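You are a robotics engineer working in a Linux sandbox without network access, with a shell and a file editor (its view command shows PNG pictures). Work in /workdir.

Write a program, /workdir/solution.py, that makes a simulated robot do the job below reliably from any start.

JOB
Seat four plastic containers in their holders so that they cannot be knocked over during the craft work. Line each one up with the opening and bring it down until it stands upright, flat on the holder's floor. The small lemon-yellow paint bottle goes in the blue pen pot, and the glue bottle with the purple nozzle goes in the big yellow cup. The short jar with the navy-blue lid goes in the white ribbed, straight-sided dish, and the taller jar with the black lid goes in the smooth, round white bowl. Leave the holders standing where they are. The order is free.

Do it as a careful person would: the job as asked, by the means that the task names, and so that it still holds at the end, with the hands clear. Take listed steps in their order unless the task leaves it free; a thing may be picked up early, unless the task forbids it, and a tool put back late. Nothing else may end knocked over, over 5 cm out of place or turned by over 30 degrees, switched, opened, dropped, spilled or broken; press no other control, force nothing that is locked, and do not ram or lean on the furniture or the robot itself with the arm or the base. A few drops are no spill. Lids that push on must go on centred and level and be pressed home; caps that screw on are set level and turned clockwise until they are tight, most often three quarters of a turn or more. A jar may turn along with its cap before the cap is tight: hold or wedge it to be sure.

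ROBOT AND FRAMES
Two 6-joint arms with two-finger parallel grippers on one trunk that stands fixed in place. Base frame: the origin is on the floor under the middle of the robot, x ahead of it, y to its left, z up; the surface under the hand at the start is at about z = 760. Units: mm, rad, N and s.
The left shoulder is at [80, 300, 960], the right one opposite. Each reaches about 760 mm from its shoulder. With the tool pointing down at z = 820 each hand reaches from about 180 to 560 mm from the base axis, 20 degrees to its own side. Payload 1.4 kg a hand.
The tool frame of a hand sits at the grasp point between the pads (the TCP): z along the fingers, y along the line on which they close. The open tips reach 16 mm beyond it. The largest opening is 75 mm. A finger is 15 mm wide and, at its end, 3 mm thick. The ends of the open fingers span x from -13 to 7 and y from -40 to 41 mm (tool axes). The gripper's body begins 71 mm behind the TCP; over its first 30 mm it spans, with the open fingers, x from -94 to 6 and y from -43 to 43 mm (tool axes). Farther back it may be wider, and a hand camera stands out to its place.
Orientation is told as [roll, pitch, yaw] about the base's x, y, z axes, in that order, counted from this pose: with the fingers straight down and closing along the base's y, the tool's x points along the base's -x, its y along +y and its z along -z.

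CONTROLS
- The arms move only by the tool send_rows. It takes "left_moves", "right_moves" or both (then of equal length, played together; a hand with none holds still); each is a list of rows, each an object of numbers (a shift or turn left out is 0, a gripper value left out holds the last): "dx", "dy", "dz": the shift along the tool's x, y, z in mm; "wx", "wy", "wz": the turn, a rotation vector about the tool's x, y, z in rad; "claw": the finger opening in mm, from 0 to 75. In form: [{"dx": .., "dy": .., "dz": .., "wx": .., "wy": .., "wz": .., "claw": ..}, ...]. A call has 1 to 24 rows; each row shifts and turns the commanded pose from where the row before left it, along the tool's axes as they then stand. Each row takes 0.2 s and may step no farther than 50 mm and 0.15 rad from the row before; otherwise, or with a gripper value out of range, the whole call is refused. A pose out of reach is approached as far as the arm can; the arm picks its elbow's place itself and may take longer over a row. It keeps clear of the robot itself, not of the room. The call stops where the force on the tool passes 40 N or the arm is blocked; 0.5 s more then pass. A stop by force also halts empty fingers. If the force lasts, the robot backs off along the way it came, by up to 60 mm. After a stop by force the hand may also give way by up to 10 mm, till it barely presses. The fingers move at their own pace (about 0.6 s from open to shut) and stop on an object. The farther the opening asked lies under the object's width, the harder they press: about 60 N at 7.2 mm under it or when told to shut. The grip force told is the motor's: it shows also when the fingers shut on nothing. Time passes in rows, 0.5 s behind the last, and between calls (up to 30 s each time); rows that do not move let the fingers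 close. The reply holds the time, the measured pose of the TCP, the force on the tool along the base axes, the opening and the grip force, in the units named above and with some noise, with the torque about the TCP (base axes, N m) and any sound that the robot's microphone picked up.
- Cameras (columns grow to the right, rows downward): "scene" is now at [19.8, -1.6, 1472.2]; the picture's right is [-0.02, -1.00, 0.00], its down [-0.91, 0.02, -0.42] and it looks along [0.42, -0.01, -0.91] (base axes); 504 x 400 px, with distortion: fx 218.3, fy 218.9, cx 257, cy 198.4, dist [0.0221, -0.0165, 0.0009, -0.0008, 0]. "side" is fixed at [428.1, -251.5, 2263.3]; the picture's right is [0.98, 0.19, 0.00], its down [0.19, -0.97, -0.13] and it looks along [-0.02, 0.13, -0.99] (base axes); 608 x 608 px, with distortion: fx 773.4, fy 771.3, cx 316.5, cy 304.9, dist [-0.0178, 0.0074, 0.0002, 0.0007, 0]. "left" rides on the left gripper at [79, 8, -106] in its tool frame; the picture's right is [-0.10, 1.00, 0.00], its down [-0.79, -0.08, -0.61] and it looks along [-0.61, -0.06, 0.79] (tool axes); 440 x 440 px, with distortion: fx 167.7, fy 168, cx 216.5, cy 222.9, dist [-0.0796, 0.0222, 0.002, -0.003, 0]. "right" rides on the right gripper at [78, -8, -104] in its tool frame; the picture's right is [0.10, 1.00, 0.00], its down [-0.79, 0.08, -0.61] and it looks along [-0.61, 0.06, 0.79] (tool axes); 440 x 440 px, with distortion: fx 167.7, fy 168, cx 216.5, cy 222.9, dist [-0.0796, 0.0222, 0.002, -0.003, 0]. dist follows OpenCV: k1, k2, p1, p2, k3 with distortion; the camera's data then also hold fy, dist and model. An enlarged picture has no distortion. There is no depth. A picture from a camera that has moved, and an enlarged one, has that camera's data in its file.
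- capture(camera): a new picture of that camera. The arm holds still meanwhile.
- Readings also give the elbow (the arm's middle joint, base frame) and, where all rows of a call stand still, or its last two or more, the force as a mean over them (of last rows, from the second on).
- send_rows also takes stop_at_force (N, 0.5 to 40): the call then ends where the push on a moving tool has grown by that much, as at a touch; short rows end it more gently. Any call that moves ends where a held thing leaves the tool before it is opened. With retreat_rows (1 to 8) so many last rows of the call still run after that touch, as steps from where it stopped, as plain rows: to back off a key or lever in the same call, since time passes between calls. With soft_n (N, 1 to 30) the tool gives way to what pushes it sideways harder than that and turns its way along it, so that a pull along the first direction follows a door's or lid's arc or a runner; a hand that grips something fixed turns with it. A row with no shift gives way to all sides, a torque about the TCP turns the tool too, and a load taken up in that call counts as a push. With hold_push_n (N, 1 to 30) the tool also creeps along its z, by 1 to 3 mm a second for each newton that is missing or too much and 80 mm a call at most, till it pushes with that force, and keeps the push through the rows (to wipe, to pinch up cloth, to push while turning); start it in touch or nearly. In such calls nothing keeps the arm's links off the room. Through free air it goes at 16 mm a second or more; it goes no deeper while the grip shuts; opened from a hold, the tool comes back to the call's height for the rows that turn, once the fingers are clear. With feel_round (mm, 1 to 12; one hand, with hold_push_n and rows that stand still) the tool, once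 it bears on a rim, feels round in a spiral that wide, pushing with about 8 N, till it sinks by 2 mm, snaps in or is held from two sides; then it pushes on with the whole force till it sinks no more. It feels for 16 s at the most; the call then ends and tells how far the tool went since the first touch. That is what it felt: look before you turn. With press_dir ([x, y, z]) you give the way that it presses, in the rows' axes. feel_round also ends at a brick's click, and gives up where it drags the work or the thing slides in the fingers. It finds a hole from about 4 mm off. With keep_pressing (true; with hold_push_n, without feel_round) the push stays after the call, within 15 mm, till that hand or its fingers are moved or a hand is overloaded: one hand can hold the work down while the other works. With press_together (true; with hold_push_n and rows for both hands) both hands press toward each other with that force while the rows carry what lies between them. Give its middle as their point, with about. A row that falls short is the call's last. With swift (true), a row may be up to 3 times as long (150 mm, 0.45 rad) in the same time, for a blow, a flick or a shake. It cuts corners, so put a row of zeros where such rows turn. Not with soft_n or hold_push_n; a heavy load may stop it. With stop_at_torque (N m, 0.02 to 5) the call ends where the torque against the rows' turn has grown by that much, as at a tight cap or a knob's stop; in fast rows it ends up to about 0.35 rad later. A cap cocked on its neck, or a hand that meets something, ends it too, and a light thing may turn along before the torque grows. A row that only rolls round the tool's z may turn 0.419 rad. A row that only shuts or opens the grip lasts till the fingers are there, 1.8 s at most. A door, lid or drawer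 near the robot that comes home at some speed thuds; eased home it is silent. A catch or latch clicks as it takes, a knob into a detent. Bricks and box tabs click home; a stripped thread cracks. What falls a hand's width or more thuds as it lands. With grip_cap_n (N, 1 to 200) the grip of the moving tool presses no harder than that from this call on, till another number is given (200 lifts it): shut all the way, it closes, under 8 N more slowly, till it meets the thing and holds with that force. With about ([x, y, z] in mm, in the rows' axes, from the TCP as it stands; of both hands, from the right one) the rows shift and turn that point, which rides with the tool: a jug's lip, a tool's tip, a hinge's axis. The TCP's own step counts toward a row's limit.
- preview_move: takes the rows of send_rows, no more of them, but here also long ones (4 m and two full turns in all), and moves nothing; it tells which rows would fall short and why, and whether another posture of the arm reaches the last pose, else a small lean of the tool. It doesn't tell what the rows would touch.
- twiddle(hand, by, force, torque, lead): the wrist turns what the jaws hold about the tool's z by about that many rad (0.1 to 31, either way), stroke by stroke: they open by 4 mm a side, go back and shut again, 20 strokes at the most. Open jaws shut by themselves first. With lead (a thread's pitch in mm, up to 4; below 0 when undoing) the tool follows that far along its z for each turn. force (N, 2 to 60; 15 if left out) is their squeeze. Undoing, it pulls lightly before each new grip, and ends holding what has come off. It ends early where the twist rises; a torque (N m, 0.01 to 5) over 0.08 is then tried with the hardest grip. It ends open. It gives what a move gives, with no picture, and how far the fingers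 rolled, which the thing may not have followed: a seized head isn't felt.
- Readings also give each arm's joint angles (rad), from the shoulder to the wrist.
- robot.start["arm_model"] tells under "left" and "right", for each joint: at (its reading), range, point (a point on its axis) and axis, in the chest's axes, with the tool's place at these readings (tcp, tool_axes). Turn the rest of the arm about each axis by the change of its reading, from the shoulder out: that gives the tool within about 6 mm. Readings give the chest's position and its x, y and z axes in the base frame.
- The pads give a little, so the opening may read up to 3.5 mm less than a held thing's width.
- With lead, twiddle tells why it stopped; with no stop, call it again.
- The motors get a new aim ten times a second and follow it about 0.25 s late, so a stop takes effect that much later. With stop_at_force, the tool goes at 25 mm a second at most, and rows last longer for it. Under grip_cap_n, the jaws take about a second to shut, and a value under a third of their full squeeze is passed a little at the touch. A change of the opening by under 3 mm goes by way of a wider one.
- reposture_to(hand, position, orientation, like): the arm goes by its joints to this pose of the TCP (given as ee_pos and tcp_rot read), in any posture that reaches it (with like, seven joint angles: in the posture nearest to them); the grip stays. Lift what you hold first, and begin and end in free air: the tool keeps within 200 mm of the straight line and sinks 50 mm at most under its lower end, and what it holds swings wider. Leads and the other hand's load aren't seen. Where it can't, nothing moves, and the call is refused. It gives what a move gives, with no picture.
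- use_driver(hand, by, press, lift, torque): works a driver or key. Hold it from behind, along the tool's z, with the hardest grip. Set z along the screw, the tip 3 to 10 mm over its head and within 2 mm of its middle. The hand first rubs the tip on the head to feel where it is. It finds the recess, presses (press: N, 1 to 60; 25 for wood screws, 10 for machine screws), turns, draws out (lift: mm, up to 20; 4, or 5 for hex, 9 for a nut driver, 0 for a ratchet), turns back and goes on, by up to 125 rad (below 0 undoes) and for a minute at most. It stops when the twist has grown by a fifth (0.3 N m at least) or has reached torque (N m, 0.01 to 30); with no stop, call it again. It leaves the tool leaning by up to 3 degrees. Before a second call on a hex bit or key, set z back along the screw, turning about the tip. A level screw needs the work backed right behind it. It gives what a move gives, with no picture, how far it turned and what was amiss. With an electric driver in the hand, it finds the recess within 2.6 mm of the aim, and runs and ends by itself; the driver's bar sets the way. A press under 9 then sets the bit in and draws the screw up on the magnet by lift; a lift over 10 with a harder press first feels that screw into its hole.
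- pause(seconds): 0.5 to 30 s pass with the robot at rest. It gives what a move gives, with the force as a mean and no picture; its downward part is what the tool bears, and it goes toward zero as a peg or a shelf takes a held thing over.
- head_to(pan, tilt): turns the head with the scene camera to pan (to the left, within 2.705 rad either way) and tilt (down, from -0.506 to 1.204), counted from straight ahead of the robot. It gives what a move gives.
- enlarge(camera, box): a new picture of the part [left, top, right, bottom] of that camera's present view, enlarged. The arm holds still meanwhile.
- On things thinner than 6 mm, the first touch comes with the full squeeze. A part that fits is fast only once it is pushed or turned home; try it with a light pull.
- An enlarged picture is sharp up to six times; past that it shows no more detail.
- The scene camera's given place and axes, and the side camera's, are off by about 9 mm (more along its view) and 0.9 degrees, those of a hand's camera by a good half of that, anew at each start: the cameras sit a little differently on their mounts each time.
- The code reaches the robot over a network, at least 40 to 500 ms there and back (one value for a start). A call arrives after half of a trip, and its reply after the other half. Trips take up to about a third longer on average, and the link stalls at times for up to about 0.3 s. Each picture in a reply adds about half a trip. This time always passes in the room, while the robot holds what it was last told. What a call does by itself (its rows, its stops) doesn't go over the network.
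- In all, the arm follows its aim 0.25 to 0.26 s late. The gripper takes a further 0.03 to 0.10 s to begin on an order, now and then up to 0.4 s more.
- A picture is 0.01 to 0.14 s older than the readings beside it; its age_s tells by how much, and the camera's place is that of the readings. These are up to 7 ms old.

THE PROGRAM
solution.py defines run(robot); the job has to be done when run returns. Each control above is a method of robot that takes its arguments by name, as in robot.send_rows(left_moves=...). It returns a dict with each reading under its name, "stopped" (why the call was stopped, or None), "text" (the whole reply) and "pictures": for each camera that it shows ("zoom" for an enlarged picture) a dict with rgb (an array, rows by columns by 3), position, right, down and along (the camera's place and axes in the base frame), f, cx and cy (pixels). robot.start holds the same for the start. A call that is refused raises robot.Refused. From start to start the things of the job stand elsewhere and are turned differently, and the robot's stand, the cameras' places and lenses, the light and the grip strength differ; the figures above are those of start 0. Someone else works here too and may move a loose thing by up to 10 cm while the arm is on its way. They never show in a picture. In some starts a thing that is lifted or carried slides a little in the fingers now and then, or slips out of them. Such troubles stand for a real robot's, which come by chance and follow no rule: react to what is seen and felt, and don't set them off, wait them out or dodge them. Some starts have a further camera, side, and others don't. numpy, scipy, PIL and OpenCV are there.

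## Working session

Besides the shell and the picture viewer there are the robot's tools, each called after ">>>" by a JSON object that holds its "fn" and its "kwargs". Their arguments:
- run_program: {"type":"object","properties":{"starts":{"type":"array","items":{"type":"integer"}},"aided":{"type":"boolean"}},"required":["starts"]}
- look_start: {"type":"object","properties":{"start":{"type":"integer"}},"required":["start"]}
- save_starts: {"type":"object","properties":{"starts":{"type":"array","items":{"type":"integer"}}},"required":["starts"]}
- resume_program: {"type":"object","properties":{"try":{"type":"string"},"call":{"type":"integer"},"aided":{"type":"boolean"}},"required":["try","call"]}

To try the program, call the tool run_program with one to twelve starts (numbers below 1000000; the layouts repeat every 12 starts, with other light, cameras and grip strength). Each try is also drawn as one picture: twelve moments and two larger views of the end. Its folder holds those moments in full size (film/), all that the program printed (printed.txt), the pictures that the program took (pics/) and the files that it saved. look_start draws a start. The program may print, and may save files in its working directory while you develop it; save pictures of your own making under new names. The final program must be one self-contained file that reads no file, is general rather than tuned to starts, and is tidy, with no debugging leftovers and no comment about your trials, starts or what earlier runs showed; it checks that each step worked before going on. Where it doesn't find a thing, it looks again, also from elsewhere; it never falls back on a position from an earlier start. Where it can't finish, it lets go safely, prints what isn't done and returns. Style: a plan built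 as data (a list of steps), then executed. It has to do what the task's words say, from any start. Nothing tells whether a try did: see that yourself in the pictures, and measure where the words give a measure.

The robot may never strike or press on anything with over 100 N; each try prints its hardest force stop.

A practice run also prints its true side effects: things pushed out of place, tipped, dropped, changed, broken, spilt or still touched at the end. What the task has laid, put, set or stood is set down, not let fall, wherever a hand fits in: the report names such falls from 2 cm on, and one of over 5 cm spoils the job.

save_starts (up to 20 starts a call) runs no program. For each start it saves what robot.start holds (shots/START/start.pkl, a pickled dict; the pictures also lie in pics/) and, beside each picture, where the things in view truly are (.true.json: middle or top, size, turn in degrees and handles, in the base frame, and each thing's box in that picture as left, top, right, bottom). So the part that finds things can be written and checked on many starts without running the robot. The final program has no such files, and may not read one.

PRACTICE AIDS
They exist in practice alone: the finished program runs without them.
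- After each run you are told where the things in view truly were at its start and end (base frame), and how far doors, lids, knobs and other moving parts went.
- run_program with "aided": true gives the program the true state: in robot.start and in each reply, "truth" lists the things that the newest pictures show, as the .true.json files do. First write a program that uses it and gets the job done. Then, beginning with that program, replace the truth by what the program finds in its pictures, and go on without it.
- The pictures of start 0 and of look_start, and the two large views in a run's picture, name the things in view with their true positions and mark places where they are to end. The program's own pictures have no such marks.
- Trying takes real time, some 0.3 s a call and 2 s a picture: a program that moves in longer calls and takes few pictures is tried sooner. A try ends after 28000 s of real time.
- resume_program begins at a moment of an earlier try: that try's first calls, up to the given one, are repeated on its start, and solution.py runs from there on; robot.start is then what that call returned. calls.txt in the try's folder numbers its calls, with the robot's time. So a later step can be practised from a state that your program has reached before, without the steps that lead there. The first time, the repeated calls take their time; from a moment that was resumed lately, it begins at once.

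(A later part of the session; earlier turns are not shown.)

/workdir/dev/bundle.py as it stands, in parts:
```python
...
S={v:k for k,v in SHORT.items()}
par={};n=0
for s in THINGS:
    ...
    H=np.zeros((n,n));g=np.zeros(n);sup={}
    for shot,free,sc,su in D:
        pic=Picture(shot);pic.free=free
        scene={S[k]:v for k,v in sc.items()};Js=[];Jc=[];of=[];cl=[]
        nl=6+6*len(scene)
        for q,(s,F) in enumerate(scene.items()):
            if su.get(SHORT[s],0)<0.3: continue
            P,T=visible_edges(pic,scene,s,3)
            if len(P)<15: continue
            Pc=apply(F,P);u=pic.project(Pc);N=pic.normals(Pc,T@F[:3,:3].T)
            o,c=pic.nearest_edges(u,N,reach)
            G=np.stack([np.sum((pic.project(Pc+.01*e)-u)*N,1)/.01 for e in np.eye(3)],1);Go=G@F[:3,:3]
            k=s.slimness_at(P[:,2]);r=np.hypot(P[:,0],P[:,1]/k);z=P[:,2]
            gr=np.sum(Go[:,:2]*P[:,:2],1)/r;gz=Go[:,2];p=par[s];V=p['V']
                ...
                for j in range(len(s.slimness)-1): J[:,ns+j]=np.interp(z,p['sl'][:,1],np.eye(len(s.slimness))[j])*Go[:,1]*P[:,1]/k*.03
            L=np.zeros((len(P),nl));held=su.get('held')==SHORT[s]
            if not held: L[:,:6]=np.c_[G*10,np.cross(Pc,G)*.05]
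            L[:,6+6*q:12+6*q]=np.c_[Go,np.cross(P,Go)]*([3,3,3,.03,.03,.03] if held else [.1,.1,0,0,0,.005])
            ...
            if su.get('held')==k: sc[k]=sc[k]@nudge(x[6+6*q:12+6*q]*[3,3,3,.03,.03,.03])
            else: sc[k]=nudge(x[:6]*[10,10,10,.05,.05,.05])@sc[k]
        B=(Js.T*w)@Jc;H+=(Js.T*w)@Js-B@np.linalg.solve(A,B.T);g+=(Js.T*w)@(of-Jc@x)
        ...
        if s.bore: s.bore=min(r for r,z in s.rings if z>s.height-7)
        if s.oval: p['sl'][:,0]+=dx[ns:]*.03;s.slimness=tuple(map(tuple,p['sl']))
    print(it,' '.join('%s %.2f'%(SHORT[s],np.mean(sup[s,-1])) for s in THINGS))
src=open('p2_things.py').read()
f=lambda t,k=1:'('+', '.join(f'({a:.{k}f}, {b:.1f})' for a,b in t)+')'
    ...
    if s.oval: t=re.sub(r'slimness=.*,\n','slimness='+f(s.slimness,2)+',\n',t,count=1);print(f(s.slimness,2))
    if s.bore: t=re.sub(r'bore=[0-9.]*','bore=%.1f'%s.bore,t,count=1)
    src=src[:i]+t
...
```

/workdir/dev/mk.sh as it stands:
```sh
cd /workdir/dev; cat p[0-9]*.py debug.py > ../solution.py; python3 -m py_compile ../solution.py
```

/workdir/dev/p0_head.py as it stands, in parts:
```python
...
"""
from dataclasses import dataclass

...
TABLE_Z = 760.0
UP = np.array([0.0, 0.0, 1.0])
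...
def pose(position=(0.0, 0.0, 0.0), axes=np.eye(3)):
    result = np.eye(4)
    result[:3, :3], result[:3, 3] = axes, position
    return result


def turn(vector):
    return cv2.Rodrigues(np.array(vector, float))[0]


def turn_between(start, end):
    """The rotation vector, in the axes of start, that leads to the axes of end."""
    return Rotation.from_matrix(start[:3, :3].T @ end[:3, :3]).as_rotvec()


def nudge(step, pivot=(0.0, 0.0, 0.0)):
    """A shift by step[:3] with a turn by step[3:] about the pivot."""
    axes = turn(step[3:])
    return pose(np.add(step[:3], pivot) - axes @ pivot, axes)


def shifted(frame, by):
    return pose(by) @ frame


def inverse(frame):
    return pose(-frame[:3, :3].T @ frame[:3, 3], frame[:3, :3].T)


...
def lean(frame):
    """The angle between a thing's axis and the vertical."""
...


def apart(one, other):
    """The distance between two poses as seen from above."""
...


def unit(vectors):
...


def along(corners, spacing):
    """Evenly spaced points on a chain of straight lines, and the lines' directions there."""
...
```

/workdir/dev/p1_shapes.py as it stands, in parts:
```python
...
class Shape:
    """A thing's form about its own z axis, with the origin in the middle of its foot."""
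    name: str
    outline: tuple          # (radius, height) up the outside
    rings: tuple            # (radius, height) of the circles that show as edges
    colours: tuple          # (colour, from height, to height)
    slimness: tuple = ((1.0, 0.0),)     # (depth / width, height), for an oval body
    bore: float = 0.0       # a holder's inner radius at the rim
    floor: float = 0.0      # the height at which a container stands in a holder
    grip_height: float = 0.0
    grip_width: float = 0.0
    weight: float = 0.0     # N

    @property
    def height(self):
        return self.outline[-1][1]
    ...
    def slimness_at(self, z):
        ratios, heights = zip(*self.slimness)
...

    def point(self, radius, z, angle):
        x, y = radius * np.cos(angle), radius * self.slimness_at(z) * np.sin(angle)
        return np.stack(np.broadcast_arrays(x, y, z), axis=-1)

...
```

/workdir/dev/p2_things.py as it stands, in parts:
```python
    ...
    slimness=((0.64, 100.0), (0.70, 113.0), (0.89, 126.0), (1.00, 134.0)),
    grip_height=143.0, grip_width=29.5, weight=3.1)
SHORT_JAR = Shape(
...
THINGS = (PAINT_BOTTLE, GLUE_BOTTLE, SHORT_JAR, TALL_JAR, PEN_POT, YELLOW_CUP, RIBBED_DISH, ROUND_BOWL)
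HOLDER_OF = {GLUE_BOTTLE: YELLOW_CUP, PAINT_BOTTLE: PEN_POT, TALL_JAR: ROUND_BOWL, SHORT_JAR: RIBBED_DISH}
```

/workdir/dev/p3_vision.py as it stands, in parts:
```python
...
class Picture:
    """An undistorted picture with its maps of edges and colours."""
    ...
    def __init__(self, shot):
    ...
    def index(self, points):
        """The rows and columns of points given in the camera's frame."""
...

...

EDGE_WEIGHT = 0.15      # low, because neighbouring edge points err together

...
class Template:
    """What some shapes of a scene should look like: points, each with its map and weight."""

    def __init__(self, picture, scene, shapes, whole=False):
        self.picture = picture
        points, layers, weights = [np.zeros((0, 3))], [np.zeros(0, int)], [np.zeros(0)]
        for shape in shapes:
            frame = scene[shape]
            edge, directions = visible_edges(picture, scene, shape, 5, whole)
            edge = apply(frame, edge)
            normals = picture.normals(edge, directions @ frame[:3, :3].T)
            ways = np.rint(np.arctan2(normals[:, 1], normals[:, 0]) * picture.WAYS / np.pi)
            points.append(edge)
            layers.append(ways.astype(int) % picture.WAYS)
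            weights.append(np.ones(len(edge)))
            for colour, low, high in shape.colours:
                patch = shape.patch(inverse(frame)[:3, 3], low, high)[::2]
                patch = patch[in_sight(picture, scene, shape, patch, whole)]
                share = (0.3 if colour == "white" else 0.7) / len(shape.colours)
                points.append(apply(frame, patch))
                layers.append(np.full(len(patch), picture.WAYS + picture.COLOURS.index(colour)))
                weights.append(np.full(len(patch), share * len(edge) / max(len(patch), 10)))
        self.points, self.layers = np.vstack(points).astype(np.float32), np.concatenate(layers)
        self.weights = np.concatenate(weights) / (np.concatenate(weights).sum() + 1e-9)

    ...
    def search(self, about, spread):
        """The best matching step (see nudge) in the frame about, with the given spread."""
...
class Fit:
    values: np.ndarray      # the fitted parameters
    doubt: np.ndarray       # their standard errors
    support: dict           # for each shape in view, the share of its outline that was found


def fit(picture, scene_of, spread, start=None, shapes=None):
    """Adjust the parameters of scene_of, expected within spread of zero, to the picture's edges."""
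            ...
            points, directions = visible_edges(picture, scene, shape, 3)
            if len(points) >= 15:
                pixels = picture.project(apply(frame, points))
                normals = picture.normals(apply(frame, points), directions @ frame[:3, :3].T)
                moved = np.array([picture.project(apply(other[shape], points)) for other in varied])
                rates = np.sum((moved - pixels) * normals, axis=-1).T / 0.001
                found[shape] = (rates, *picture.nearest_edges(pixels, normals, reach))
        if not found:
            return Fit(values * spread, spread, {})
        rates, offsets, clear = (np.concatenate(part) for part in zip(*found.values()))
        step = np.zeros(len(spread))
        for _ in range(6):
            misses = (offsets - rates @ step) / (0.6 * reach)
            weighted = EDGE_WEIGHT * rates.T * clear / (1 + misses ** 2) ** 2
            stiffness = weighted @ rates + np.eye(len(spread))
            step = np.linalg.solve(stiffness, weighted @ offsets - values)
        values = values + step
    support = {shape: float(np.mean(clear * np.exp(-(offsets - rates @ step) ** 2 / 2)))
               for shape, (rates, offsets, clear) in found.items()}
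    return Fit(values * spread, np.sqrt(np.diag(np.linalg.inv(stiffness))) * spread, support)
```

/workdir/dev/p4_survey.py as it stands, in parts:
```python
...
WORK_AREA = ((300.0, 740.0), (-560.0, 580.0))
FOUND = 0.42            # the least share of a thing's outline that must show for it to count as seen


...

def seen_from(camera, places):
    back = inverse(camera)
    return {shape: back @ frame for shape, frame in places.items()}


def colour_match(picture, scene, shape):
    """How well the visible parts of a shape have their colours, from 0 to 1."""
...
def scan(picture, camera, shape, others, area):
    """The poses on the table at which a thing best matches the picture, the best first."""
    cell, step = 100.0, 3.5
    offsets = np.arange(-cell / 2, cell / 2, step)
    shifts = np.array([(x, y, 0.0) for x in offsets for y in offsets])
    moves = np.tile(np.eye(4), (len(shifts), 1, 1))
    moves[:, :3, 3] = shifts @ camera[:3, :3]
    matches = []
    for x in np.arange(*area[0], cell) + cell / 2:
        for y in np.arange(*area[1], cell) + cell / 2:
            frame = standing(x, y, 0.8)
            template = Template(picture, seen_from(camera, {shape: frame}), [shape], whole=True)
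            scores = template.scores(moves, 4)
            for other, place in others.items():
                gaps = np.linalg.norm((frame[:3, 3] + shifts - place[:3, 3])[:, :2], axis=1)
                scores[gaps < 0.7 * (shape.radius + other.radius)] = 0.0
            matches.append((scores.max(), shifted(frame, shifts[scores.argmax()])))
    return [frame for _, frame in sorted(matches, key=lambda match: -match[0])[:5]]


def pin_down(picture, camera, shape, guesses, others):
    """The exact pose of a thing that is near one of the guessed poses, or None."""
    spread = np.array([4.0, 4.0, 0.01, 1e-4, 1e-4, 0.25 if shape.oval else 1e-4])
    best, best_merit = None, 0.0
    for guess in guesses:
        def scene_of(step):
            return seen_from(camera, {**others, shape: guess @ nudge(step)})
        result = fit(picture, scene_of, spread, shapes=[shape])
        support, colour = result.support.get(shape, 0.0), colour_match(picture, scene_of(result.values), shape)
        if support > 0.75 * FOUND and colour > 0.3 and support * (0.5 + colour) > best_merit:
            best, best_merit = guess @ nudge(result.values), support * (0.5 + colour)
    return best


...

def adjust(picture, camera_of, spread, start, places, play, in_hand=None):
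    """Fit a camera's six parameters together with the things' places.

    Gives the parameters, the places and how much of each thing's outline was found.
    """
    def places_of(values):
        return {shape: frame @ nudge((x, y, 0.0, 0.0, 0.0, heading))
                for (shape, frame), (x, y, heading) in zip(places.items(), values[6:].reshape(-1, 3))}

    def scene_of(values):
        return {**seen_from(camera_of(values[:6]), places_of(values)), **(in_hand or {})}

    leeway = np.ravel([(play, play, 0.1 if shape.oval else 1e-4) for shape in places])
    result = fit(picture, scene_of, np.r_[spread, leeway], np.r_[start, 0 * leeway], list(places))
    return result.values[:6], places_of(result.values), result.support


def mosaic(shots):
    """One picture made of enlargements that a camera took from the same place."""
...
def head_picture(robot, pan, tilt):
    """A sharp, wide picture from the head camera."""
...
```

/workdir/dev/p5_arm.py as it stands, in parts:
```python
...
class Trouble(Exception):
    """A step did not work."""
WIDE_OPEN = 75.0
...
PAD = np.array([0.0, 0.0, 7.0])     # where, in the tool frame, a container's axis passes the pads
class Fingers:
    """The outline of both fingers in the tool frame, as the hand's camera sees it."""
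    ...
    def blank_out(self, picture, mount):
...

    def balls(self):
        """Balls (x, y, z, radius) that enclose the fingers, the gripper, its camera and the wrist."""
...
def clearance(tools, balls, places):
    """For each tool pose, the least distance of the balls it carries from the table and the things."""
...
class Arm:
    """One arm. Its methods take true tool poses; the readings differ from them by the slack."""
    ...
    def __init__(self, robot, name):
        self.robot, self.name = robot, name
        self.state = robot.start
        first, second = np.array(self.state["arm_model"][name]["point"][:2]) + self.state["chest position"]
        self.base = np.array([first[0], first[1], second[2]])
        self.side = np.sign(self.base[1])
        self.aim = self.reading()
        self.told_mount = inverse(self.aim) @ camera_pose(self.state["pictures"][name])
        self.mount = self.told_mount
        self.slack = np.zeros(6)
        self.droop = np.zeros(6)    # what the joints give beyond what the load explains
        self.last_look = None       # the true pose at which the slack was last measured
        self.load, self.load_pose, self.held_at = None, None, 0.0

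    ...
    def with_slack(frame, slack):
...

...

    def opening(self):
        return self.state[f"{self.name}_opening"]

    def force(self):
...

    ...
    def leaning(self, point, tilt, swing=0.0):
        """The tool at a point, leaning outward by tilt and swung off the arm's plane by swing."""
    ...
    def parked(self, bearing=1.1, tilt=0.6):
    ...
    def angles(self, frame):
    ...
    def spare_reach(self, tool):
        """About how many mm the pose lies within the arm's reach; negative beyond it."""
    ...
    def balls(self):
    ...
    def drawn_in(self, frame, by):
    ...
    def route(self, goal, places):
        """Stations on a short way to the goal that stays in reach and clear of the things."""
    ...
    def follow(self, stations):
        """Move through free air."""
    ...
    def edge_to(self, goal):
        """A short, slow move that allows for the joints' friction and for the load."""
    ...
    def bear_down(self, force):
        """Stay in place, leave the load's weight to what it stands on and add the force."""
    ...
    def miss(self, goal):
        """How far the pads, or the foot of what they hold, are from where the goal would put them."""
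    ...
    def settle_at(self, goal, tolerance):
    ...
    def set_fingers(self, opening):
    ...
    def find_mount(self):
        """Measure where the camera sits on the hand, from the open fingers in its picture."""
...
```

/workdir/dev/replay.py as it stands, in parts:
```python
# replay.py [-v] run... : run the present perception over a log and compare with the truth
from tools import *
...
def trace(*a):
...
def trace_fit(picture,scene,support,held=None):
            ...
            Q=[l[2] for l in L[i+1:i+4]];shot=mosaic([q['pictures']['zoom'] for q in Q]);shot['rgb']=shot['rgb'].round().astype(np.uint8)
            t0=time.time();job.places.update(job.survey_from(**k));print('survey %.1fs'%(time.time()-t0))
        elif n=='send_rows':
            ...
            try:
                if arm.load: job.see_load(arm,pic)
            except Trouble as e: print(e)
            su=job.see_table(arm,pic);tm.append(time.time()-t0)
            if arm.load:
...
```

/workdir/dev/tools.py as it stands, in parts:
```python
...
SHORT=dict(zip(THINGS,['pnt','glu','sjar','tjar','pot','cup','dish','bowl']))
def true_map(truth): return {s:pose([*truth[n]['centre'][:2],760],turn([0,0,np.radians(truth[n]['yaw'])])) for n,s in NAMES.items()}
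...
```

```bash
cd /workdir/dev; python3 - <<'E'
s=open('p1_shapes.py').read()
s=s.replace('''    bore: float = 0.0 ''','''    squareness: float = 0.0     # how far an oval body's corners stand out from an ellipse
    bore: float = 0.0 ''')
s=s.replace('''        x, y = radius * np.cos(angle), radius * self.slimness_at(z) * np.sin(angle)
        return np.stack(np.broadcast_arrays(x, y, z), axis=-1)''','''        slimness = self.slimness_at(z)
        radius = radius * (1 + self.squareness * (1 - slimness) * np.sin(2 * angle) ** 2)
        return np.stack(np.broadcast_arrays(radius * np.cos(angle), radius * slimness * np.sin(angle), z), axis=-1)''')
open('p1_shapes.py','w').write(s)
s=open('p2_things.py').read()
s=s.replace('    grip_height=143.0','    squareness=0.1, grip_height=143.0')
open('p2_things.py','w').write(s)
s=open('p3_vision.py').read()
s=s.replace('''    def __init__(self, picture, scene, shapes, whole=False):''','''    def __init__(self, picture, scene, shapes, whole=False, colouring=0.15):''')
s=s.replace('share = (0.3 if colour == "white" else 0.7) / len(shape.colours)','share = colouring * (0.3 if colour == "white" else 0.7) / len(shape.colours)')
open('p3_vision.py','w').write(s)
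s=open('p4_survey.py').read()
s=s.replace('[shape], whole=True)','[shape], whole=True, colouring=1.0)')
open('p4_survey.py','w').write(s)

s=open('bundle.py').read()
s=s.replace('''par={};n=0''','''for shot,free,sc,su in D:
    T=su.get('truth')
    if not T: continue
    ks=[k for k in sc if k!=su['held'] and abs(T[k]['foot_top_z'][0]-760)<1]
    ref=max(ks,key=lambda k:su.get(k,0)/np.linalg.norm(sc[k][:3,3]))
    A=np.array([(inverse(sc[ref])@sc[k])[:2,3] for k in ks])@[1,1j];B=np.array([np.subtract(T[k]['centre'],T[ref]['centre'])[:2] for k in ks])@[1,1j]
    rot=np.sum(A*B.conj());rot/=abs(rot)
    for k,a,b in zip(ks,A,B*rot): sc[k]=shifted(sc[k],sc[ref][:3,:3]@[(b-a).real,(b-a).imag,0])
    if 'glu' in ks: sc['glu'][:3,:3]=sc[ref][:3,:3]@turn(UP*(np.angle(rot)+np.radians(T['glu']['yaw'])))
par={};n=0''')
s=s.replace('k=s.slimness_at(P[:,2]);r=np.hypot(P[:,0],P[:,1]/k);z=P[:,2]','k=s.slimness_at(P[:,2]);sq=(1-k)*np.sin(2*np.arctan2(P[:,1]/k,P[:,0]))**2;r=np.hypot(P[:,0],P[:,1]/k)/(1+s.squareness*sq);z=P[:,2]')
s=s.replace('''            L=np.zeros((len(P),nl))''','''                J[:,n-1]=gr*r*sq*.1
            L=np.zeros((len(P),nl))''')
s=s.replace("if s.oval: p['sl'][:,0]+=dx[ns:]*.03;","if s.oval: p['sl'][:-1,0]+=dx[ns:-1]*.03;s.squareness+=dx[-1]*.1;")
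s=s.replace("np.cross(Pc,G)*.05]","np.cross(Pc,G)*.002]").replace("[10,10,10,.05,.05,.05]","[10,10,10,.002,.002,.002]")
s=s.replace("if su.get(SHORT[s],0)<0.3: continue","if su.get(SHORT[s],0)<0.5 or ('truth' in su and su['held']!=SHORT[s] and su['truth'][SHORT[s]]['foot_top_z'][0]>761): continue")
s=s.replace("    if s.bore: t=re","    if s.oval: t=re.sub(r'squareness=[-0-9.]*','squareness=%.2f'%s.squareness,t,count=1);print(s.squareness)\n    if s.bore: t=re")
open('bundle.py','w').write(s)
E
python3 - <<'E'
from tools import *
D=[]
for r in ['005_start5','005_start8','005_start10','005_start11']:
    st,L,F=pickle.load(open(f'../runs/{r}/log.pkl','rb'))
    Sh=[x[2]['pictures']['zoom'] for x in L if x[0]=='enlarge' and x[1]['camera']=='scene']
    m=mosaic(Sh[:3]);m['rgb']=m['rgb'].round().astype(np.uint8);pic=Picture(m);T=true_map({t['name']:t for t in st['truth']})
    sp=np.array([8,8,8,.015,.015,.015]);cam=lambda c:pic.camera@inverse(nudge(c))
    s0=Template(pic,seen_from(pic.camera,T),T).search(np.eye(4),sp)
    c,pl,su=adjust(pic,cam,sp,s0,T,.05)
    D.append((m,pic.free,{SHORT[k]:v for k,v in seen_from(cam(c),pl).items()},{SHORT[k]:v for k,v in su.items()}))
pickle.dump(D,open('f5.pkl','wb'))
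E
time python3 bundle.py rep.pkl f5.pkl fits.pkl
```

```text
0 pnt 0.68 glu 0.61 sjar 0.73 tjar 0.75 pot 0.65 cup 0.59 dish 0.64 bowl 0.63
1 pnt 0.70 glu 0.71 sjar 0.75 tjar 0.77 pot 0.72 cup 0.69 dish 0.68 bowl 0.66
2 pnt 0.70 glu 0.73 sjar 0.75 tjar 0.77 pot 0.74 cup 0.73 dish 0.69 bowl 0.67
3 pnt 0.70 glu 0.74 sjar 0.74 tjar 0.78 pot 0.75 cup 0.74 dish 0.70 bowl 0.68
4 pnt 0.70 glu 0.74 sjar 0.74 tjar 0.78 pot 0.76 cup 0.75 dish 0.70 bowl 0.68
5 pnt 0.70 glu 0.74 sjar 0.74 tjar 0.78 pot 0.76 cup 0.75 dish 0.70 bowl 0.68
6 pnt 0.70 glu 0.74 sjar 0.73 tjar 0.78 pot 0.76 cup 0.76 dish 0.70 bowl 0.68
pnt ((15.4, 0.0), (17.5, 3.4), (17.5, 67.8), (15.9, 73.6), (11.0, 78.4), (12.7, 79.8), (12.3, 96.0)) 
    ((15.4, 0.0), (17.6, 19.7), (17.7, 61.2), (12.7, 79.8), (12.3, 96.0)) [0.47, 0.64, 0.9, 0.71, 0.78]
glu ((32.5, 0.0), (33.8, 3.5), (33.6, 89.9), (31.8, 99.2), (24.5, 110.1), (14.4, 124.9), (14.0, 132.4), (14.4, 132.7), (14.3, 147.9), (7.3, 150.6), (3.2, 174.6)) 
    ((32.5, 0.0), (14.4, 132.7), (14.3, 147.9), (3.2, 174.6)) [0.62, 0.88, 0.67, 0.72]
((0.63, 100.0), (0.68, 113.0), (0.98, 126.0), (1.00, 134.0))
0.21770882983709725
sjar ((27.7, 0.0), (29.0, 2.3), (28.7, 34.7), (24.2, 46.2), (28.2, 46.6), (27.8, 59.0)) 
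    ((27.7, 0.0), (28.2, 46.6), (27.8, 59.0)) [0.43, 0.83, 0.82]
tjar ((30.6, 0.0), (34.1, 5.0), (34.3, 66.2), (29.2, 78.5), (31.3, 79.2), (30.9, 91.1)) 
    ((30.6, 0.0), (31.3, 79.2), (30.9, 91.1)) [0.67, 0.87, 0.79]
pot ((38.1, 0.0), (38.7, 2.2), (38.7, 97.9)) 
    ((38.1, 0.0), (38.7, 97.9), (36.8, 98.9)) [0.74, 0.77, 0.75]
cup ((32.9, 0.0), (34.9, 34.2), (35.9, 36.3), (54.9, 148.3), (57.0, 149.5), (56.6, 150.9)) 
    ((32.9, 0.0), (35.9, 36.3), (57.0, 149.5), (52.6, 146.6)) [0.71, 0.62, 0.78, 0.84]
dish ((41.2, 0.0), (43.0, 4.5), (43.6, 37.8), (45.0, 41.4), (43.3, 45.3)) 
    ((41.2, 0.0), (43.3, 45.3), (40.7, 47.2)) [0.5, 0.68, 0.88]
bowl ((23.0, 0.0), (25.4, 4.5), (37.8, 14.1), (47.7, 26.5), (53.5, 40.8), (54.1, 49.9)) 
    ((54.1, 49.9), (51.8, 51.1), (22.7, 9.6)) [0.66, 0.74, 0.52]
real	0m47.889s
user	1m33.443s
sys	0m0.744s
```

```bash
cd /workdir/dev; python3 - <<'E'
s=open('p3_vision.py').read()
s=s.replace('''    doubt: np.ndarray       # their standard errors
''','').replace('return Fit(values * spread, spread, {})','return Fit(values * spread, {})').replace('Fit(values * spread, np.sqrt(np.diag(np.linalg.inv(stiffness))) * spread, support)','Fit(values * spread, support)')
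s=s.replace('''EDGE_WEIGHT = 0.15 ''','''FOUND = 0.42            # the least share of a thing's outline that must show for it to count as seen
EDGE_WEIGHT = 0.15 ''')
s+='''def track(picture, scene, shape, about, spread):
    """The pose of a thing that may have shifted by about spread in the frame about, or None."""
    def scene_of(step):
        return {**scene, shape: about @ nudge(step) @ inverse(about) @ scene[shape]}

    stayed = fit(picture, scene_of, spread / 6, shapes=[shape])
    moved = fit(picture, scene_of, spread, Template(picture, scene, [shape]).search(about, spread), [shape])
    result = moved if moved.support.get(shape, 0.0) > stayed.support.get(shape, 0.0) + 0.08 else stayed
    trace("  track", "slid" if result is moved else "stay", result.values[:3], np.degrees(result.values[3:]), result.support)
    return scene_of(result.values)[shape] if result.support.get(shape, 0.0) > FOUND else None


'''
open('p3_vision.py','w').write(s)

s=open('p4_survey.py').read()
s=s.replace('''FOUND = 0.42            # the least share of a thing's outline that must show for it to count as seen
''','')
a=s.index('def pin_down');b=s.index('def adjust')
s=s[:a]+'''def pin_down(picture, camera, shape, guess, others):
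    """Fit a thing's place near a guess. Gives its pose and how well its outline and colours match."""
    def scene_of(step):
        return seen_from(camera, {**others, shape: slid(guess, *step)})

    result = fit(picture, scene_of, (6.0, 6.0, 0.3 if shape.oval else 1e-4), shapes=[shape])
    return (slid(guess, *result.values), result.support.get(shape, 0.0),
            colour_match(picture, scene_of(result.values), shape))


def locate(picture, camera, shape, others, area, last_place=None):
    """The pose of a thing that is still at its last place or stands somewhere in the area, or None."""
    matches = [] if last_place is None else [pin_down(picture, camera, shape, last_place, others)]
    if matches and matches[0][1] > FOUND + 0.1:
        return matches[0][0]
    guesses = scan(picture, camera, shape, others, area)
    if shape.oval:
        guesses = [slid(guess, 0.0, 0.0, heading) for guess in guesses[:2] for heading in np.arange(6) * np.pi / 6]
    matches += [pin_down(picture, camera, shape, guess, others) for guess in guesses]
    merits = [support * (0.5 + colour) * (support > 0.75 * FOUND and colour > 0.3) for _, support, colour in matches]
    return matches[np.argmax(merits)][0] if max(merits) > 0.0 else None


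'''+s[b:]
s=s.replace('''        return {shape: frame @ nudge((x, y, 0.0, 0.0, 0.0, heading))
                for (shape, frame), (x, y, heading) in zip(places.items(), values[6:].reshape(-1, 3))}''','''        return {shape: slid(places[shape], *step) for shape, step in zip(places, values[6:].reshape(-1, 3))}''')
s=s.replace('''def seen_from(''','''def slid(frame, x, y, heading):
    return nudge((x, y, 0.0, 0.0, 0.0, heading), frame[:3, 3]) @ frame


def without(places, *shapes):
    return {shape: frame for shape, frame in places.items() if shape not in shapes}


def seen_from(''')
s=s.replace("key=lambda match: -match[0])[:5]]","key=lambda match: -match[0])[:4]]")
open('p4_survey.py','w').write(s)
E
cat > p6_map.py <<'E'
# ---------------------------------------------------------------- what is known of the table

HEAD_VIEWS = ((0.0, 0.95), (0.35, 1.0), (-0.35, 1.0))


class Table:
    """The places of the things, kept up to date from the cameras."""

    def __init__(self, robot):
        self.robot = robot
        self.places = {}
        self.head_error = np.zeros(6)

    def in_holder(self, container):
        holder = HOLDER_OF[container]
        return (container in self.places and holder in self.places
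                and apart(self.places[container], self.places[holder]) < 0.8 * holder.bore)

    def move(self, shape, frame):
        """Note a thing's new place; what stands in it goes along."""
        for container, holder in HOLDER_OF.items():
            if holder is shape and self.in_holder(container):
                self.places[container] = shifted(self.places[container], (frame - self.places[holder])[:3, 3])
        self.places[shape] = frame

    def survey_from(self, pan, tilt, shapes):
        """Look for the shapes with the head camera. Gives those that were found."""
        picture = head_picture(self.robot, pan, tilt)
        spread = np.array([0.01, 0.01, 15.0, 0.02, 0.02, 1e-5])

        def camera_of(change):
            return nudge(self.head_error + change, picture.camera[:3, 3]) @ picture.camera

        found = {}
        for _ in range(2):
            for shape in shapes:
                if shape not in found:
                    frame = locate(picture, camera_of(0.0), shape, found, WORK_AREA, self.places.get(shape))
                    if frame is not None:
                        found[shape] = frame
            change, found, support = adjust(picture, camera_of, spread, np.zeros(6), found, 30.0)
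            trace_fit(picture, seen_from(camera_of(change), found), support)
            self.head_error = self.head_error + change
            found = {shape: frame for shape, frame in found.items() if support.get(shape, 0.0) > FOUND}
            for shape, frame in found.items():
                self.move(shape, frame)
            self.places.update(found)
            trace("survey", self.head_error[2], np.degrees(self.head_error[3:5]), support)
            if len(found) == len(shapes):
                break
        trace("  at", {s: f[:2, 3] for s, f in found.items()})
        return set(found)

    def survey(self, held=None):
        """Map the table with the head camera. Gives the things that it did not find."""
        shapes = sorted(set(THINGS) - {held}, key=lambda shape: -shape.height * shape.radius)
        missing = set(shapes)
        for pan, tilt in HEAD_VIEWS:
            missing -= self.survey_from(pan, tilt, shapes)
            if all(shape in HOLDER_OF and self.in_holder(shape) for shape in missing):
                break
        return missing

    def see_load(self, arm, picture):
        """Measure how the held container sits in the fingers."""
        tool = inverse(arm.mount)
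        scene = {**seen_from(arm.camera(), self.places), arm.load: tool @ arm.load_pose}
        frame = track(picture, scene, arm.load, tool, np.array([6.0, 2.0, 6.0, 0.05, 0.12, 0.05]))
        if frame is None:
            raise Trouble(f"the {arm.load.name} is not seen in the hand")
        arm.load_pose = arm.mount @ frame

    def see_things(self, arm, picture):
        """Measure the hand's true pose from the things in view. Gives how well each one showed."""
        reading = picture.camera @ inverse(arm.told_mount)
        tool = arm.with_slack(reading, arm.slack)
        in_hand = {arm.load: inverse(arm.mount) @ arm.load_pose} if arm.load else {}
        spread = arm.doubt()

        def camera_of(change):
            return arm.with_slack(reading, arm.slack + change) @ arm.mount

        template = Template(picture, {**seen_from(camera_of(0.0), self.places), **in_hand}, self.places)
        step = template.search(inverse(arm.mount), spread)
        results = [adjust(picture, camera_of, spread, start, self.places, 1.5, in_hand)
                   for start in (np.zeros(6), -np.r_[tool[:3, :3] @ step[:3], step[3:]])]
        change, places, support = max(results, key=lambda result: sum(share ** 2 for share in result[2].values())
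                                      - 0.005 * np.sum((result[0] / spread) ** 2))
        trace("  table", arm.slack[:3] + change[:3], np.degrees(arm.slack[3:] + change[3:]), support)
        trace_fit(picture, {**seen_from(camera_of(change), places), **in_hand}, {**support, **{s: 1.0 for s in in_hand}}, arm.load)
        seen = [shape for shape in support if support[shape] > FOUND]
        if not seen or np.any(abs(change) > 5 * spread):
            return dict.fromkeys(support, 0.0)
        arm.slack, arm.last_look = arm.slack + change, reading
        self.places.update({shape: places[shape] for shape in seen})
        return support

    def look(self, arm, wanted=None):
        """Take a picture from a hand and bring what is known up to date; the wanted thing must show."""
        picture = arm.picture()
        Fingers(arm.opening()).blank_out(picture, arm.mount)
        if arm.load:
            self.see_load(arm, picture)
        support = self.see_things(arm, picture)
        astray = [shape for shape, frame in self.places.items()
                  if support.get(shape, float(shape is not wanted)) <= FOUND and apart(frame, arm.tool()) < 220.0
                  and not (shape in HOLDER_OF and self.in_holder(shape))]
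        for shape in astray:
            area = [(middle - 150.0, middle + 150.0) for middle in self.places[shape][:2, 3]]
            frame = locate(picture, arm.camera(), shape, without(self.places, *astray), area)
            trace("  relocated", shape, None if frame is None else frame[:3, 3])
            if frame is not None:
                last_place = self.places[shape]
                self.move(shape, frame)
                support = self.see_things(arm, picture)
                if support.get(shape, 0.0) <= FOUND + 0.1:
                    self.move(shape, last_place)
                    support[shape] = 0.0
        if wanted and support.get(wanted, 0.0) <= FOUND:
            raise Trouble(f"the {wanted.name} is not where it was")
        return picture


E
rm p6_job.py
cat > p7_job.py <<'E'
# ---------------------------------------------------------------- the steps of the job

HOVER, OVER_RIM = 35.0, 18.0
SWINGS = np.radians(np.arange(-60, 61, 10))
TILTS = np.radians(np.arange(25, 66, 5))


@dataclass
class Grip:
    """How a container is to be held: by which arm, and how the tool leans and is swung."""
    arm: Arm
    tilt: float
    swing_from: float
    swing_to: float
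    cost: float


def holding(arm, container, foot, tilt, swing):
    """The tool's pose when it grips a container that stands at foot."""
    return arm.leaning(foot + UP * container.grip_height, tilt, swing) @ pose(-PAD)


def check_seat(container, frame, holder_frame):
    holder = HOLDER_OF[container]
    if apart(frame, holder_frame) > holder.bore - container.radius + 5.0:
        raise Trouble(f"the {container.name} is not in the {holder.name}")
    if frame[2, 3] - TABLE_Z > holder.floor + 7.0:
        raise Trouble(f"the {container.name} is not all the way down in the {holder.name}")
    if lean(frame) > np.radians(5.0):
        raise Trouble(f"the {container.name} leans in the {holder.name}")


class Job:
    """The steps that a plan is made of."""

    def __init__(self, robot):
        self.arms = [Arm(robot, "left"), Arm(robot, "right")]
        self.table = Table(robot)
        self.places = self.table.places
        self.missing = set(THINGS)
        self.grip = None
        self.seated = set()

    def clear_view(self, _):
        """Raise both hands and swing them aside; measure how their cameras sit."""
        for arm in self.arms:
            arm.follow([arm.drawn_in(shifted(arm.tool(), UP * 105.0), 8.0), arm.parked()])
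            if not arm.find_mount():
                arm.follow([arm.parked(0.0, 1.1)])
                arm.find_mount()
                arm.follow([arm.parked()])

    def survey(self, _):
        self.missing = self.table.survey(self.grip and self.grip.arm.load)

    def best_grip(self, container):
        holder = HOLDER_OF[container]
        start = self.places[container][:3, 3]
        seat = self.places[holder][:3, 3] + UP * holder.floor
        ends = ((start, 70.0, WIDE_OPEN, without(self.places, container)),
                (seat, holder.height - holder.floor + OVER_RIM + 10.0, container.grip_width + 15.0,
                 without(self.places, container, holder)))
        grips = []
        for arm in self.arms:
            for tilt in TILTS:
                costs = np.zeros((2, len(SWINGS)))
                for end, (foot, rise, opening, others) in enumerate(ends):
                    tools = [holding(arm, container, foot, tilt, swing) for swing in SWINGS]
                    gaps = clearance(tools, Fingers(opening).balls(), others)
                    spare = np.array([min(arm.spare_reach(tool), arm.spare_reach(shifted(tool, UP * rise)))
                                      for tool in tools])
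                    costs[end] = (np.maximum(35.0 - gaps, 0.0) ** 2 + np.maximum(25.0 - spare, 0.0) ** 2
                                  + 300 * SWINGS ** 2 + 1000 * (tilt - 0.65) ** 2)
                    costs[end, (gaps < 3.0) | (spare < 0.0)] = np.inf
                grips.append(Grip(arm, tilt, *SWINGS[costs.argmin(axis=1)], costs.min(axis=1).sum()))
        return min(grips, key=lambda grip: grip.cost)

    def choose_grip(self, container):
        for shape in (container, HOLDER_OF[container]):
            if shape in self.missing:
                raise Trouble(f"the {shape.name} was not found")
        self.grip = g = self.best_grip(container)
        trace("grip", g.arm.name, np.degrees([g.tilt, g.swing_from, g.swing_to]), g.cost)
        if np.isinf(self.grip.cost):
            raise Trouble(f"no hand has room and reach to take the {container.name} to its holder")

    def at_container(self, container, rise):
        foot = self.places[container][:3, 3] + UP * rise
        return holding(self.grip.arm, container, foot, self.grip.tilt, self.grip.swing_from)

    def at_holder(self, container, height):
        """The tool's pose with the held container upright over the holder's middle."""
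        arm, foot = self.grip.arm, self.places[HOLDER_OF[container]][:3, 3] + UP * height
        axes = holding(arm, container, foot, self.grip.tilt, self.grip.swing_to)[:3, :3]
        hanging = pose(axes=axes) @ arm.load_pose
        axes = turn(unit(np.cross(hanging[:3, 2], UP)) * lean(hanging)) @ axes
        return pose(foot - axes @ arm.load_pose[:3, 3], axes)

    def travel(self, goal_of, wanted):
        """Go to a pose near a thing, and follow the thing if it has been moved meanwhile."""
        arm = self.grip.arm
        for _ in range(4):
            expected = self.places[wanted]
            arm.follow(arm.route(goal_of(), self.places))
            self.table.look(arm, wanted)
            if apart(expected, self.places[wanted]) < 12.0:
                return
        raise Trouble(f"the {wanted.name} keeps moving")

    def line_up(self, goal_of, wanted, tolerance):
        """Edge to a pose near a thing, looking after every move."""
        arm, expected = self.grip.arm, self.places[wanted]
        for _ in range(4):
            arm.settle_at(goal_of(), 0.7 * tolerance)
            self.table.look(arm, wanted)
            if apart(expected, self.places[wanted]) > 12.0:
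                raise Trouble(f"the {wanted.name} has moved")
            trace(" miss", (arm.tool() - goal_of())[:3, 3], np.degrees(turn_between(goal_of(), arm.tool())), arm.miss(goal_of()), arm.opening())
            if arm.miss(goal_of()) < tolerance:
                return
        if arm.miss(goal_of()) > 2 * tolerance:
            raise Trouble(f"the hand does not line up with the {wanted.name}")

    def approach(self, container):
        arm = self.grip.arm
        self.travel(lambda: arm.drawn_in(self.at_container(container, HOVER + 45.0), 45.0), container)
        self.line_up(lambda: self.at_container(container, HOVER), container, 4.0)

    def grasp(self, container):
        arm = self.grip.arm
        self.line_up(lambda: self.at_container(container, 0.0), container, 2.2)
        arm.set_fingers(0.0)
        trace(" closed", arm.opening(), arm.state[arm.name + "_grasp_force"])
        if abs(arm.opening() - container.grip_width) > 6.0:
            raise Trouble(f"the fingers did not close on the {container.name}")
        arm.load, arm.held_at = container, arm.opening()
        arm.load_pose = inverse(arm.tool()) @ self.places.pop(container)

    def lift(self, _):
        arm = self.grip.arm
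        arm.edge_to(shifted(arm.tool(), UP * 25.0))
        self.table.look(arm)

    def carry(self, container):
        holder = HOLDER_OF[container]
        self.travel(lambda: self.at_holder(container, holder.height + OVER_RIM), holder)
        self.line_up(lambda: self.at_holder(container, holder.height + 10.0), holder, 4.0)

    def lower(self, container):
        arm, holder = self.grip.arm, HOLDER_OF[container]
        for height in np.arange(holder.floor + 15.0, holder.height - 10.0, 50.0)[::-1]:
            self.line_up(lambda: self.at_holder(container, height), holder, 3.0)
        for height in holder.floor - np.arange(0.0, 24.0, 3.0):
            arm.edge_to(self.at_holder(container, height))
            trace("  probe", height, arm.load_place()[:3, 3] - self.places[holder][:3, 3], arm.force())
            if arm.load_place()[2, 3] - TABLE_Z > height + 4.5:
                break
        else:
            raise Trouble(f"the {container.name} does not meet the floor")
        arm.bear_down(1.5)
        trace("  press", arm.load_place()[:3, 3] - self.places[holder][:3, 3], arm.force())
        arm.bear_down(0.0)
        self.table.look(arm, holder)
        trace("  rest", arm.load_place()[:3, 3] - self.places[holder][:3, 3], np.degrees(lean(arm.load_place())), arm.force())
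        check_seat(container, arm.load_place(), self.places[holder])

    def release(self, container):
        arm, holder = self.grip.arm, HOLDER_OF[container]
        self.places[container], arm.load = arm.load_place(), None
        arm.set_fingers(container.grip_width + 14.0)
        arm.edge_to(shifted(arm.tool(), UP * 45.0))
        picture = self.table.look(arm, holder)
        scene = seen_from(arm.camera(), self.places)
        frame = track(picture, scene, container, scene[container], np.array([4.0, 4.0, 3.0, 0.08, 0.08, 0.03]))
        if frame is None:
            raise Trouble(f"the {container.name} is not seen in the {holder.name}")
        self.places[container] = arm.camera() @ frame
        trace("  seat", (self.places[container] - self.places[holder])[:3, 3], np.degrees(lean(self.places[container])))
        check_seat(container, self.places[container], self.places[holder])
        self.seated.add(container)

    def let_go(self, _):
        arm = self.grip.arm
        arm.set_fingers(WIDE_OPEN)
        arm.picture()

    def withdraw(self, _):
        arm = self.grip.arm
        arm.set_fingers(WIDE_OPEN)
        arm.follow(arm.route(arm.parked(), self.places))


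# ---------------------------------------------------------------- the plan

FETCH = (Job.choose_grip, Job.approach, Job.grasp, Job.lift)
SEAT = (Job.carry, Job.lower, Job.release, Job.withdraw, Job.survey)
TRIES = 4


def steps(actions, container=None):
    return [(action, container) for action in actions]


def run(robot):
    job = Job(robot)
    plan = steps((Job.clear_view, Job.survey))
    for container in HOLDER_OF:
        plan += steps(FETCH + SEAT, container)
    failures = Counter()
    while plan:
        action, container = plan.pop(0)
        try:
            trace(action.__name__.upper(), container)
            action(job, container)
        except (Trouble, robot.Refused) as trouble:
            print(f"{action.__name__}: {trouble}")
            trace("TROUBLE", trouble)
            failures[container] += 1
            plan = [step for step in plan if step[1] is not container]
            if failures[container] > TRIES:
                if job.grip and job.grip.arm.load:
                    break
            elif job.grip and job.grip.arm.load:
                plan = steps((Job.lift, Job.survey) + SEAT, container) + plan
            else:
                plan = steps((Job.let_go, Job.withdraw, Job.survey), container) + plan + steps(FETCH + SEAT, container)
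    for container, holder in HOLDER_OF.items():
        if container not in job.seated:
            print(f"Not done: the {container.name} is not seated in the {holder.name}.")
E
python3 - <<'E'
s=open('p0_head.py').read()
s=s.replace('from dataclasses','from collections import Counter\nfrom dataclasses')
open('p0_head.py','w').write(s)
s=open('p5_arm.py').read()
s=s.replace('''    def opening(self):''','''    def doubt(self):
        """By about how much the slack may have changed since it was measured."""
        if self.last_look is None:
            return np.repeat([16.0, 0.06], 3)
        travel = np.linalg.norm((self.reading() - self.last_look)[:3, 3])
        change = self.angles(self.reading()) - self.angles(self.last_look)
        wrist_turn = np.linalg.norm([change[1:4].sum(), *change[4:]])
        return np.repeat([min(2.0 + travel / 30, 8.0), 0.004 + travel / 1e5 + 0.03 * wrist_turn], 3)

    def camera(self):
        return self.tool() @ self.mount

    def load_place(self):
        return self.tool() @ self.load_pose

    def opening(self):''').replace('# the true pose at which','# the reading at which')
open('p5_arm.py','w').write(s)
s=open('replay.py').read()
s=s.replace("job.places.update(job.survey_from(**k))","job.table.survey_from(k['pan'],k['tilt'],sorted(set(THINGS)-{a.load for a in job.arms},key=lambda s:-s.height*s.radius))").replace('job.see_load','job.table.see_load').replace('job.see_table','job.table.see_things')
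open('replay.py','w').write(s)
E
sh mk.sh; python3 replay.py 010_start0 010_start3; python3 replay.py 006_start0 | head -8
```

```text
survey 8.6s
28 glu h  25 err [4.  1.6 0.4] lean 0.3 true 0 sup 0.00 [-1.8 -3.2  4.6]
31 glu h 167 err [1.7 0.7 0.2] lean 1.3 true 1 sup 0.70 [-1.8 -3.5  4.6]
32 glu h 167 err [1.6 0.7 0.3] lean 1.2 true 1 sup 0.71 [-1.9 -3.6  4.6]
look 1.03s
survey 5.3s
27 glu h  20 err [-2.1  2.   0.4] lean 0.2 true 1 sup 0.74 [-0.2  0.2 -0.9]
29 glu h 165 err [2.5 1.2 0.6] lean 0.5 true 1 sup 0.81 [-0.3  0.2 -0.8]
34 glu h 165 err [3.2 1.3 0.1] lean 3.9 true 4 sup 0.79 [-0.3  0.2 -0.9]
36 glu h 139 err [3.5 0.4 0.6] lean 4.6 true 5 sup 0.78 [-0.2  0.3 -0.9]
38 glu h 136 err [3.1 1.  0.1] lean 3.6 true 4 sup 0.79 [-0.2  0.4 -0.9]
40 glu h  91 err [ 1.4  0.7 -0.6] lean 3.0 true 3 sup 0.78 [-0.3  0.2 -0.8]
43 glu h  89 err [1.4 0.9 0.1] lean 1.7 true 2 sup 0.83 [-0.4  0.  -0.7]
46 glu h  45 err [ 1.7 -0.2 -0.3] lean 1.5 true 1 sup 0.81 [-0.7 -0.3 -0.5]
53 glu h  36 err [1.3 0.3 0.7] lean 1.1 true 0 sup 0.79 [-0.7 -0.5 -0.4]
survey 1.7s
75 pnt h  21 err [-2.2 -1.5 -0.4] lean 0.3 true 0 sup 0.70 [-0.1  0.1 -1.7]
77 pnt h 127 err [ 0.8  0.1 -0.4] lean 0.8 true 0 sup 0.74 [-0.5 -0.1 -1.5]
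80 pnt h 110 err [ 0.2  0.3 -0.9] lean 0.1 true 1 sup 0.75 [-0.6 -0.1 -1.5]
83 pnt h  65 err [ 0.6 -0.  -0.4] lean 0.3 true 1 sup 0.78 [-0.6  0.  -1.4]
85 pnt h  20 err [-1.9 -0.7  0.6] lean 0.1 true 0 sup 0.77 [-0.5  0.  -1.4]
90 pnt h  18 err [-2.2 -0.1  1.1] lean 0.2 true 0 sup 0.78 [-0.6  0.1 -1.4]
93 pnt h  17 err [-2.1 -1.1  0.2] lean 1.4 true 2 sup 0.77 [-0.6  0.1 -1.4]
98 pnt h   5 err [-1.7 -1.6  0.6] lean 1.7 true 1 sup 0.79 [-0.6  0.1 -1.4]
survey 0.9s
survey 0.9s
123 tjar h  22 err [-1.1 -1.1  0. ] lean 0.3 true 0 sup 0.63 [-0.9 -0.9 -1.9]
125 tjar h  72 err [-0.2 -0.3 -1.4] lean 1.2 true 1 sup 0.63 [-1.  -1.  -1.9]
130 tjar h  59 err [ 0.7  0.3 -1. ] lean 0.9 true 1 sup 0.64 [-1.1 -0.9 -1.9]
132 tjar h  24 err [ 0.4  0.2 -0.6] lean 0.8 true 1 sup 0.72 [-1.  -0.9 -1.9]
141 tjar h  13 err [ 0.5 -0.1 -0.9] lean 0.3 true 0 sup 0.72 [-1.  -1.  -1.9]
survey 0.7s
survey 0.6s
168 sjar h  22 err [ 1.4 -2.7  0.2] lean 0.4 true 1 sup 0.51 [-1.6 -0.8 -2.1]
170 sjar h  75 err [ 1.5 -1.1  1.6] lean 1.6 true 0 sup 0.61 [-1.6 -0.7 -2. ]
172 sjar h  59 err [ 2.7 -0.7  1.9] lean 1.3 true 0 sup 0.59 [-1.6 -0.7 -2. ]
174 sjar h  21 err [ 2.  -0.6 -0. ] lean 0.2 true 1 sup 0.53 [-1.6 -0.7 -2. ]
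176 sjar h  21 err [1.4 0.  0.1] lean 0.2 true 0 sup 0.54 [-1.6 -0.6 -2. ]
183 sjar h   8 err [ 1.7 -1.6  0. ] lean 0.0 true 0 sup 0.58 [-1.5 -0.6 -2.1]
survey 0.9s
survey 0.8s
look 0.72s
survey 6.0s
survey 1.0s
survey 2.5s
31 glu h   2 err [3.5 2.  0.3] lean 3.8 true 4 sup 0.00 [-1.7 -3.1  4.7]
34 glu h 152 err [3.3 0.5 0.6] lean 3.8 true 4 sup 0.73 [-1.8 -3.3  4.8]
36 glu h 156 err [ 3.5 -0.  -0.8] lean 2.7 true 3 sup 0.73 [-1.8 -3.3  4.8]
38 glu h 156 err [ 3.   0.2 -0.6] lean 1.9 true 2 sup 0.74 [-1.8 -3.3  4.7]
40 glu h 164 err [ 3.7  0.1 -0.9] lean 1.1 true 1 sup 0.75 [-1.8 -3.3  4.8]
```

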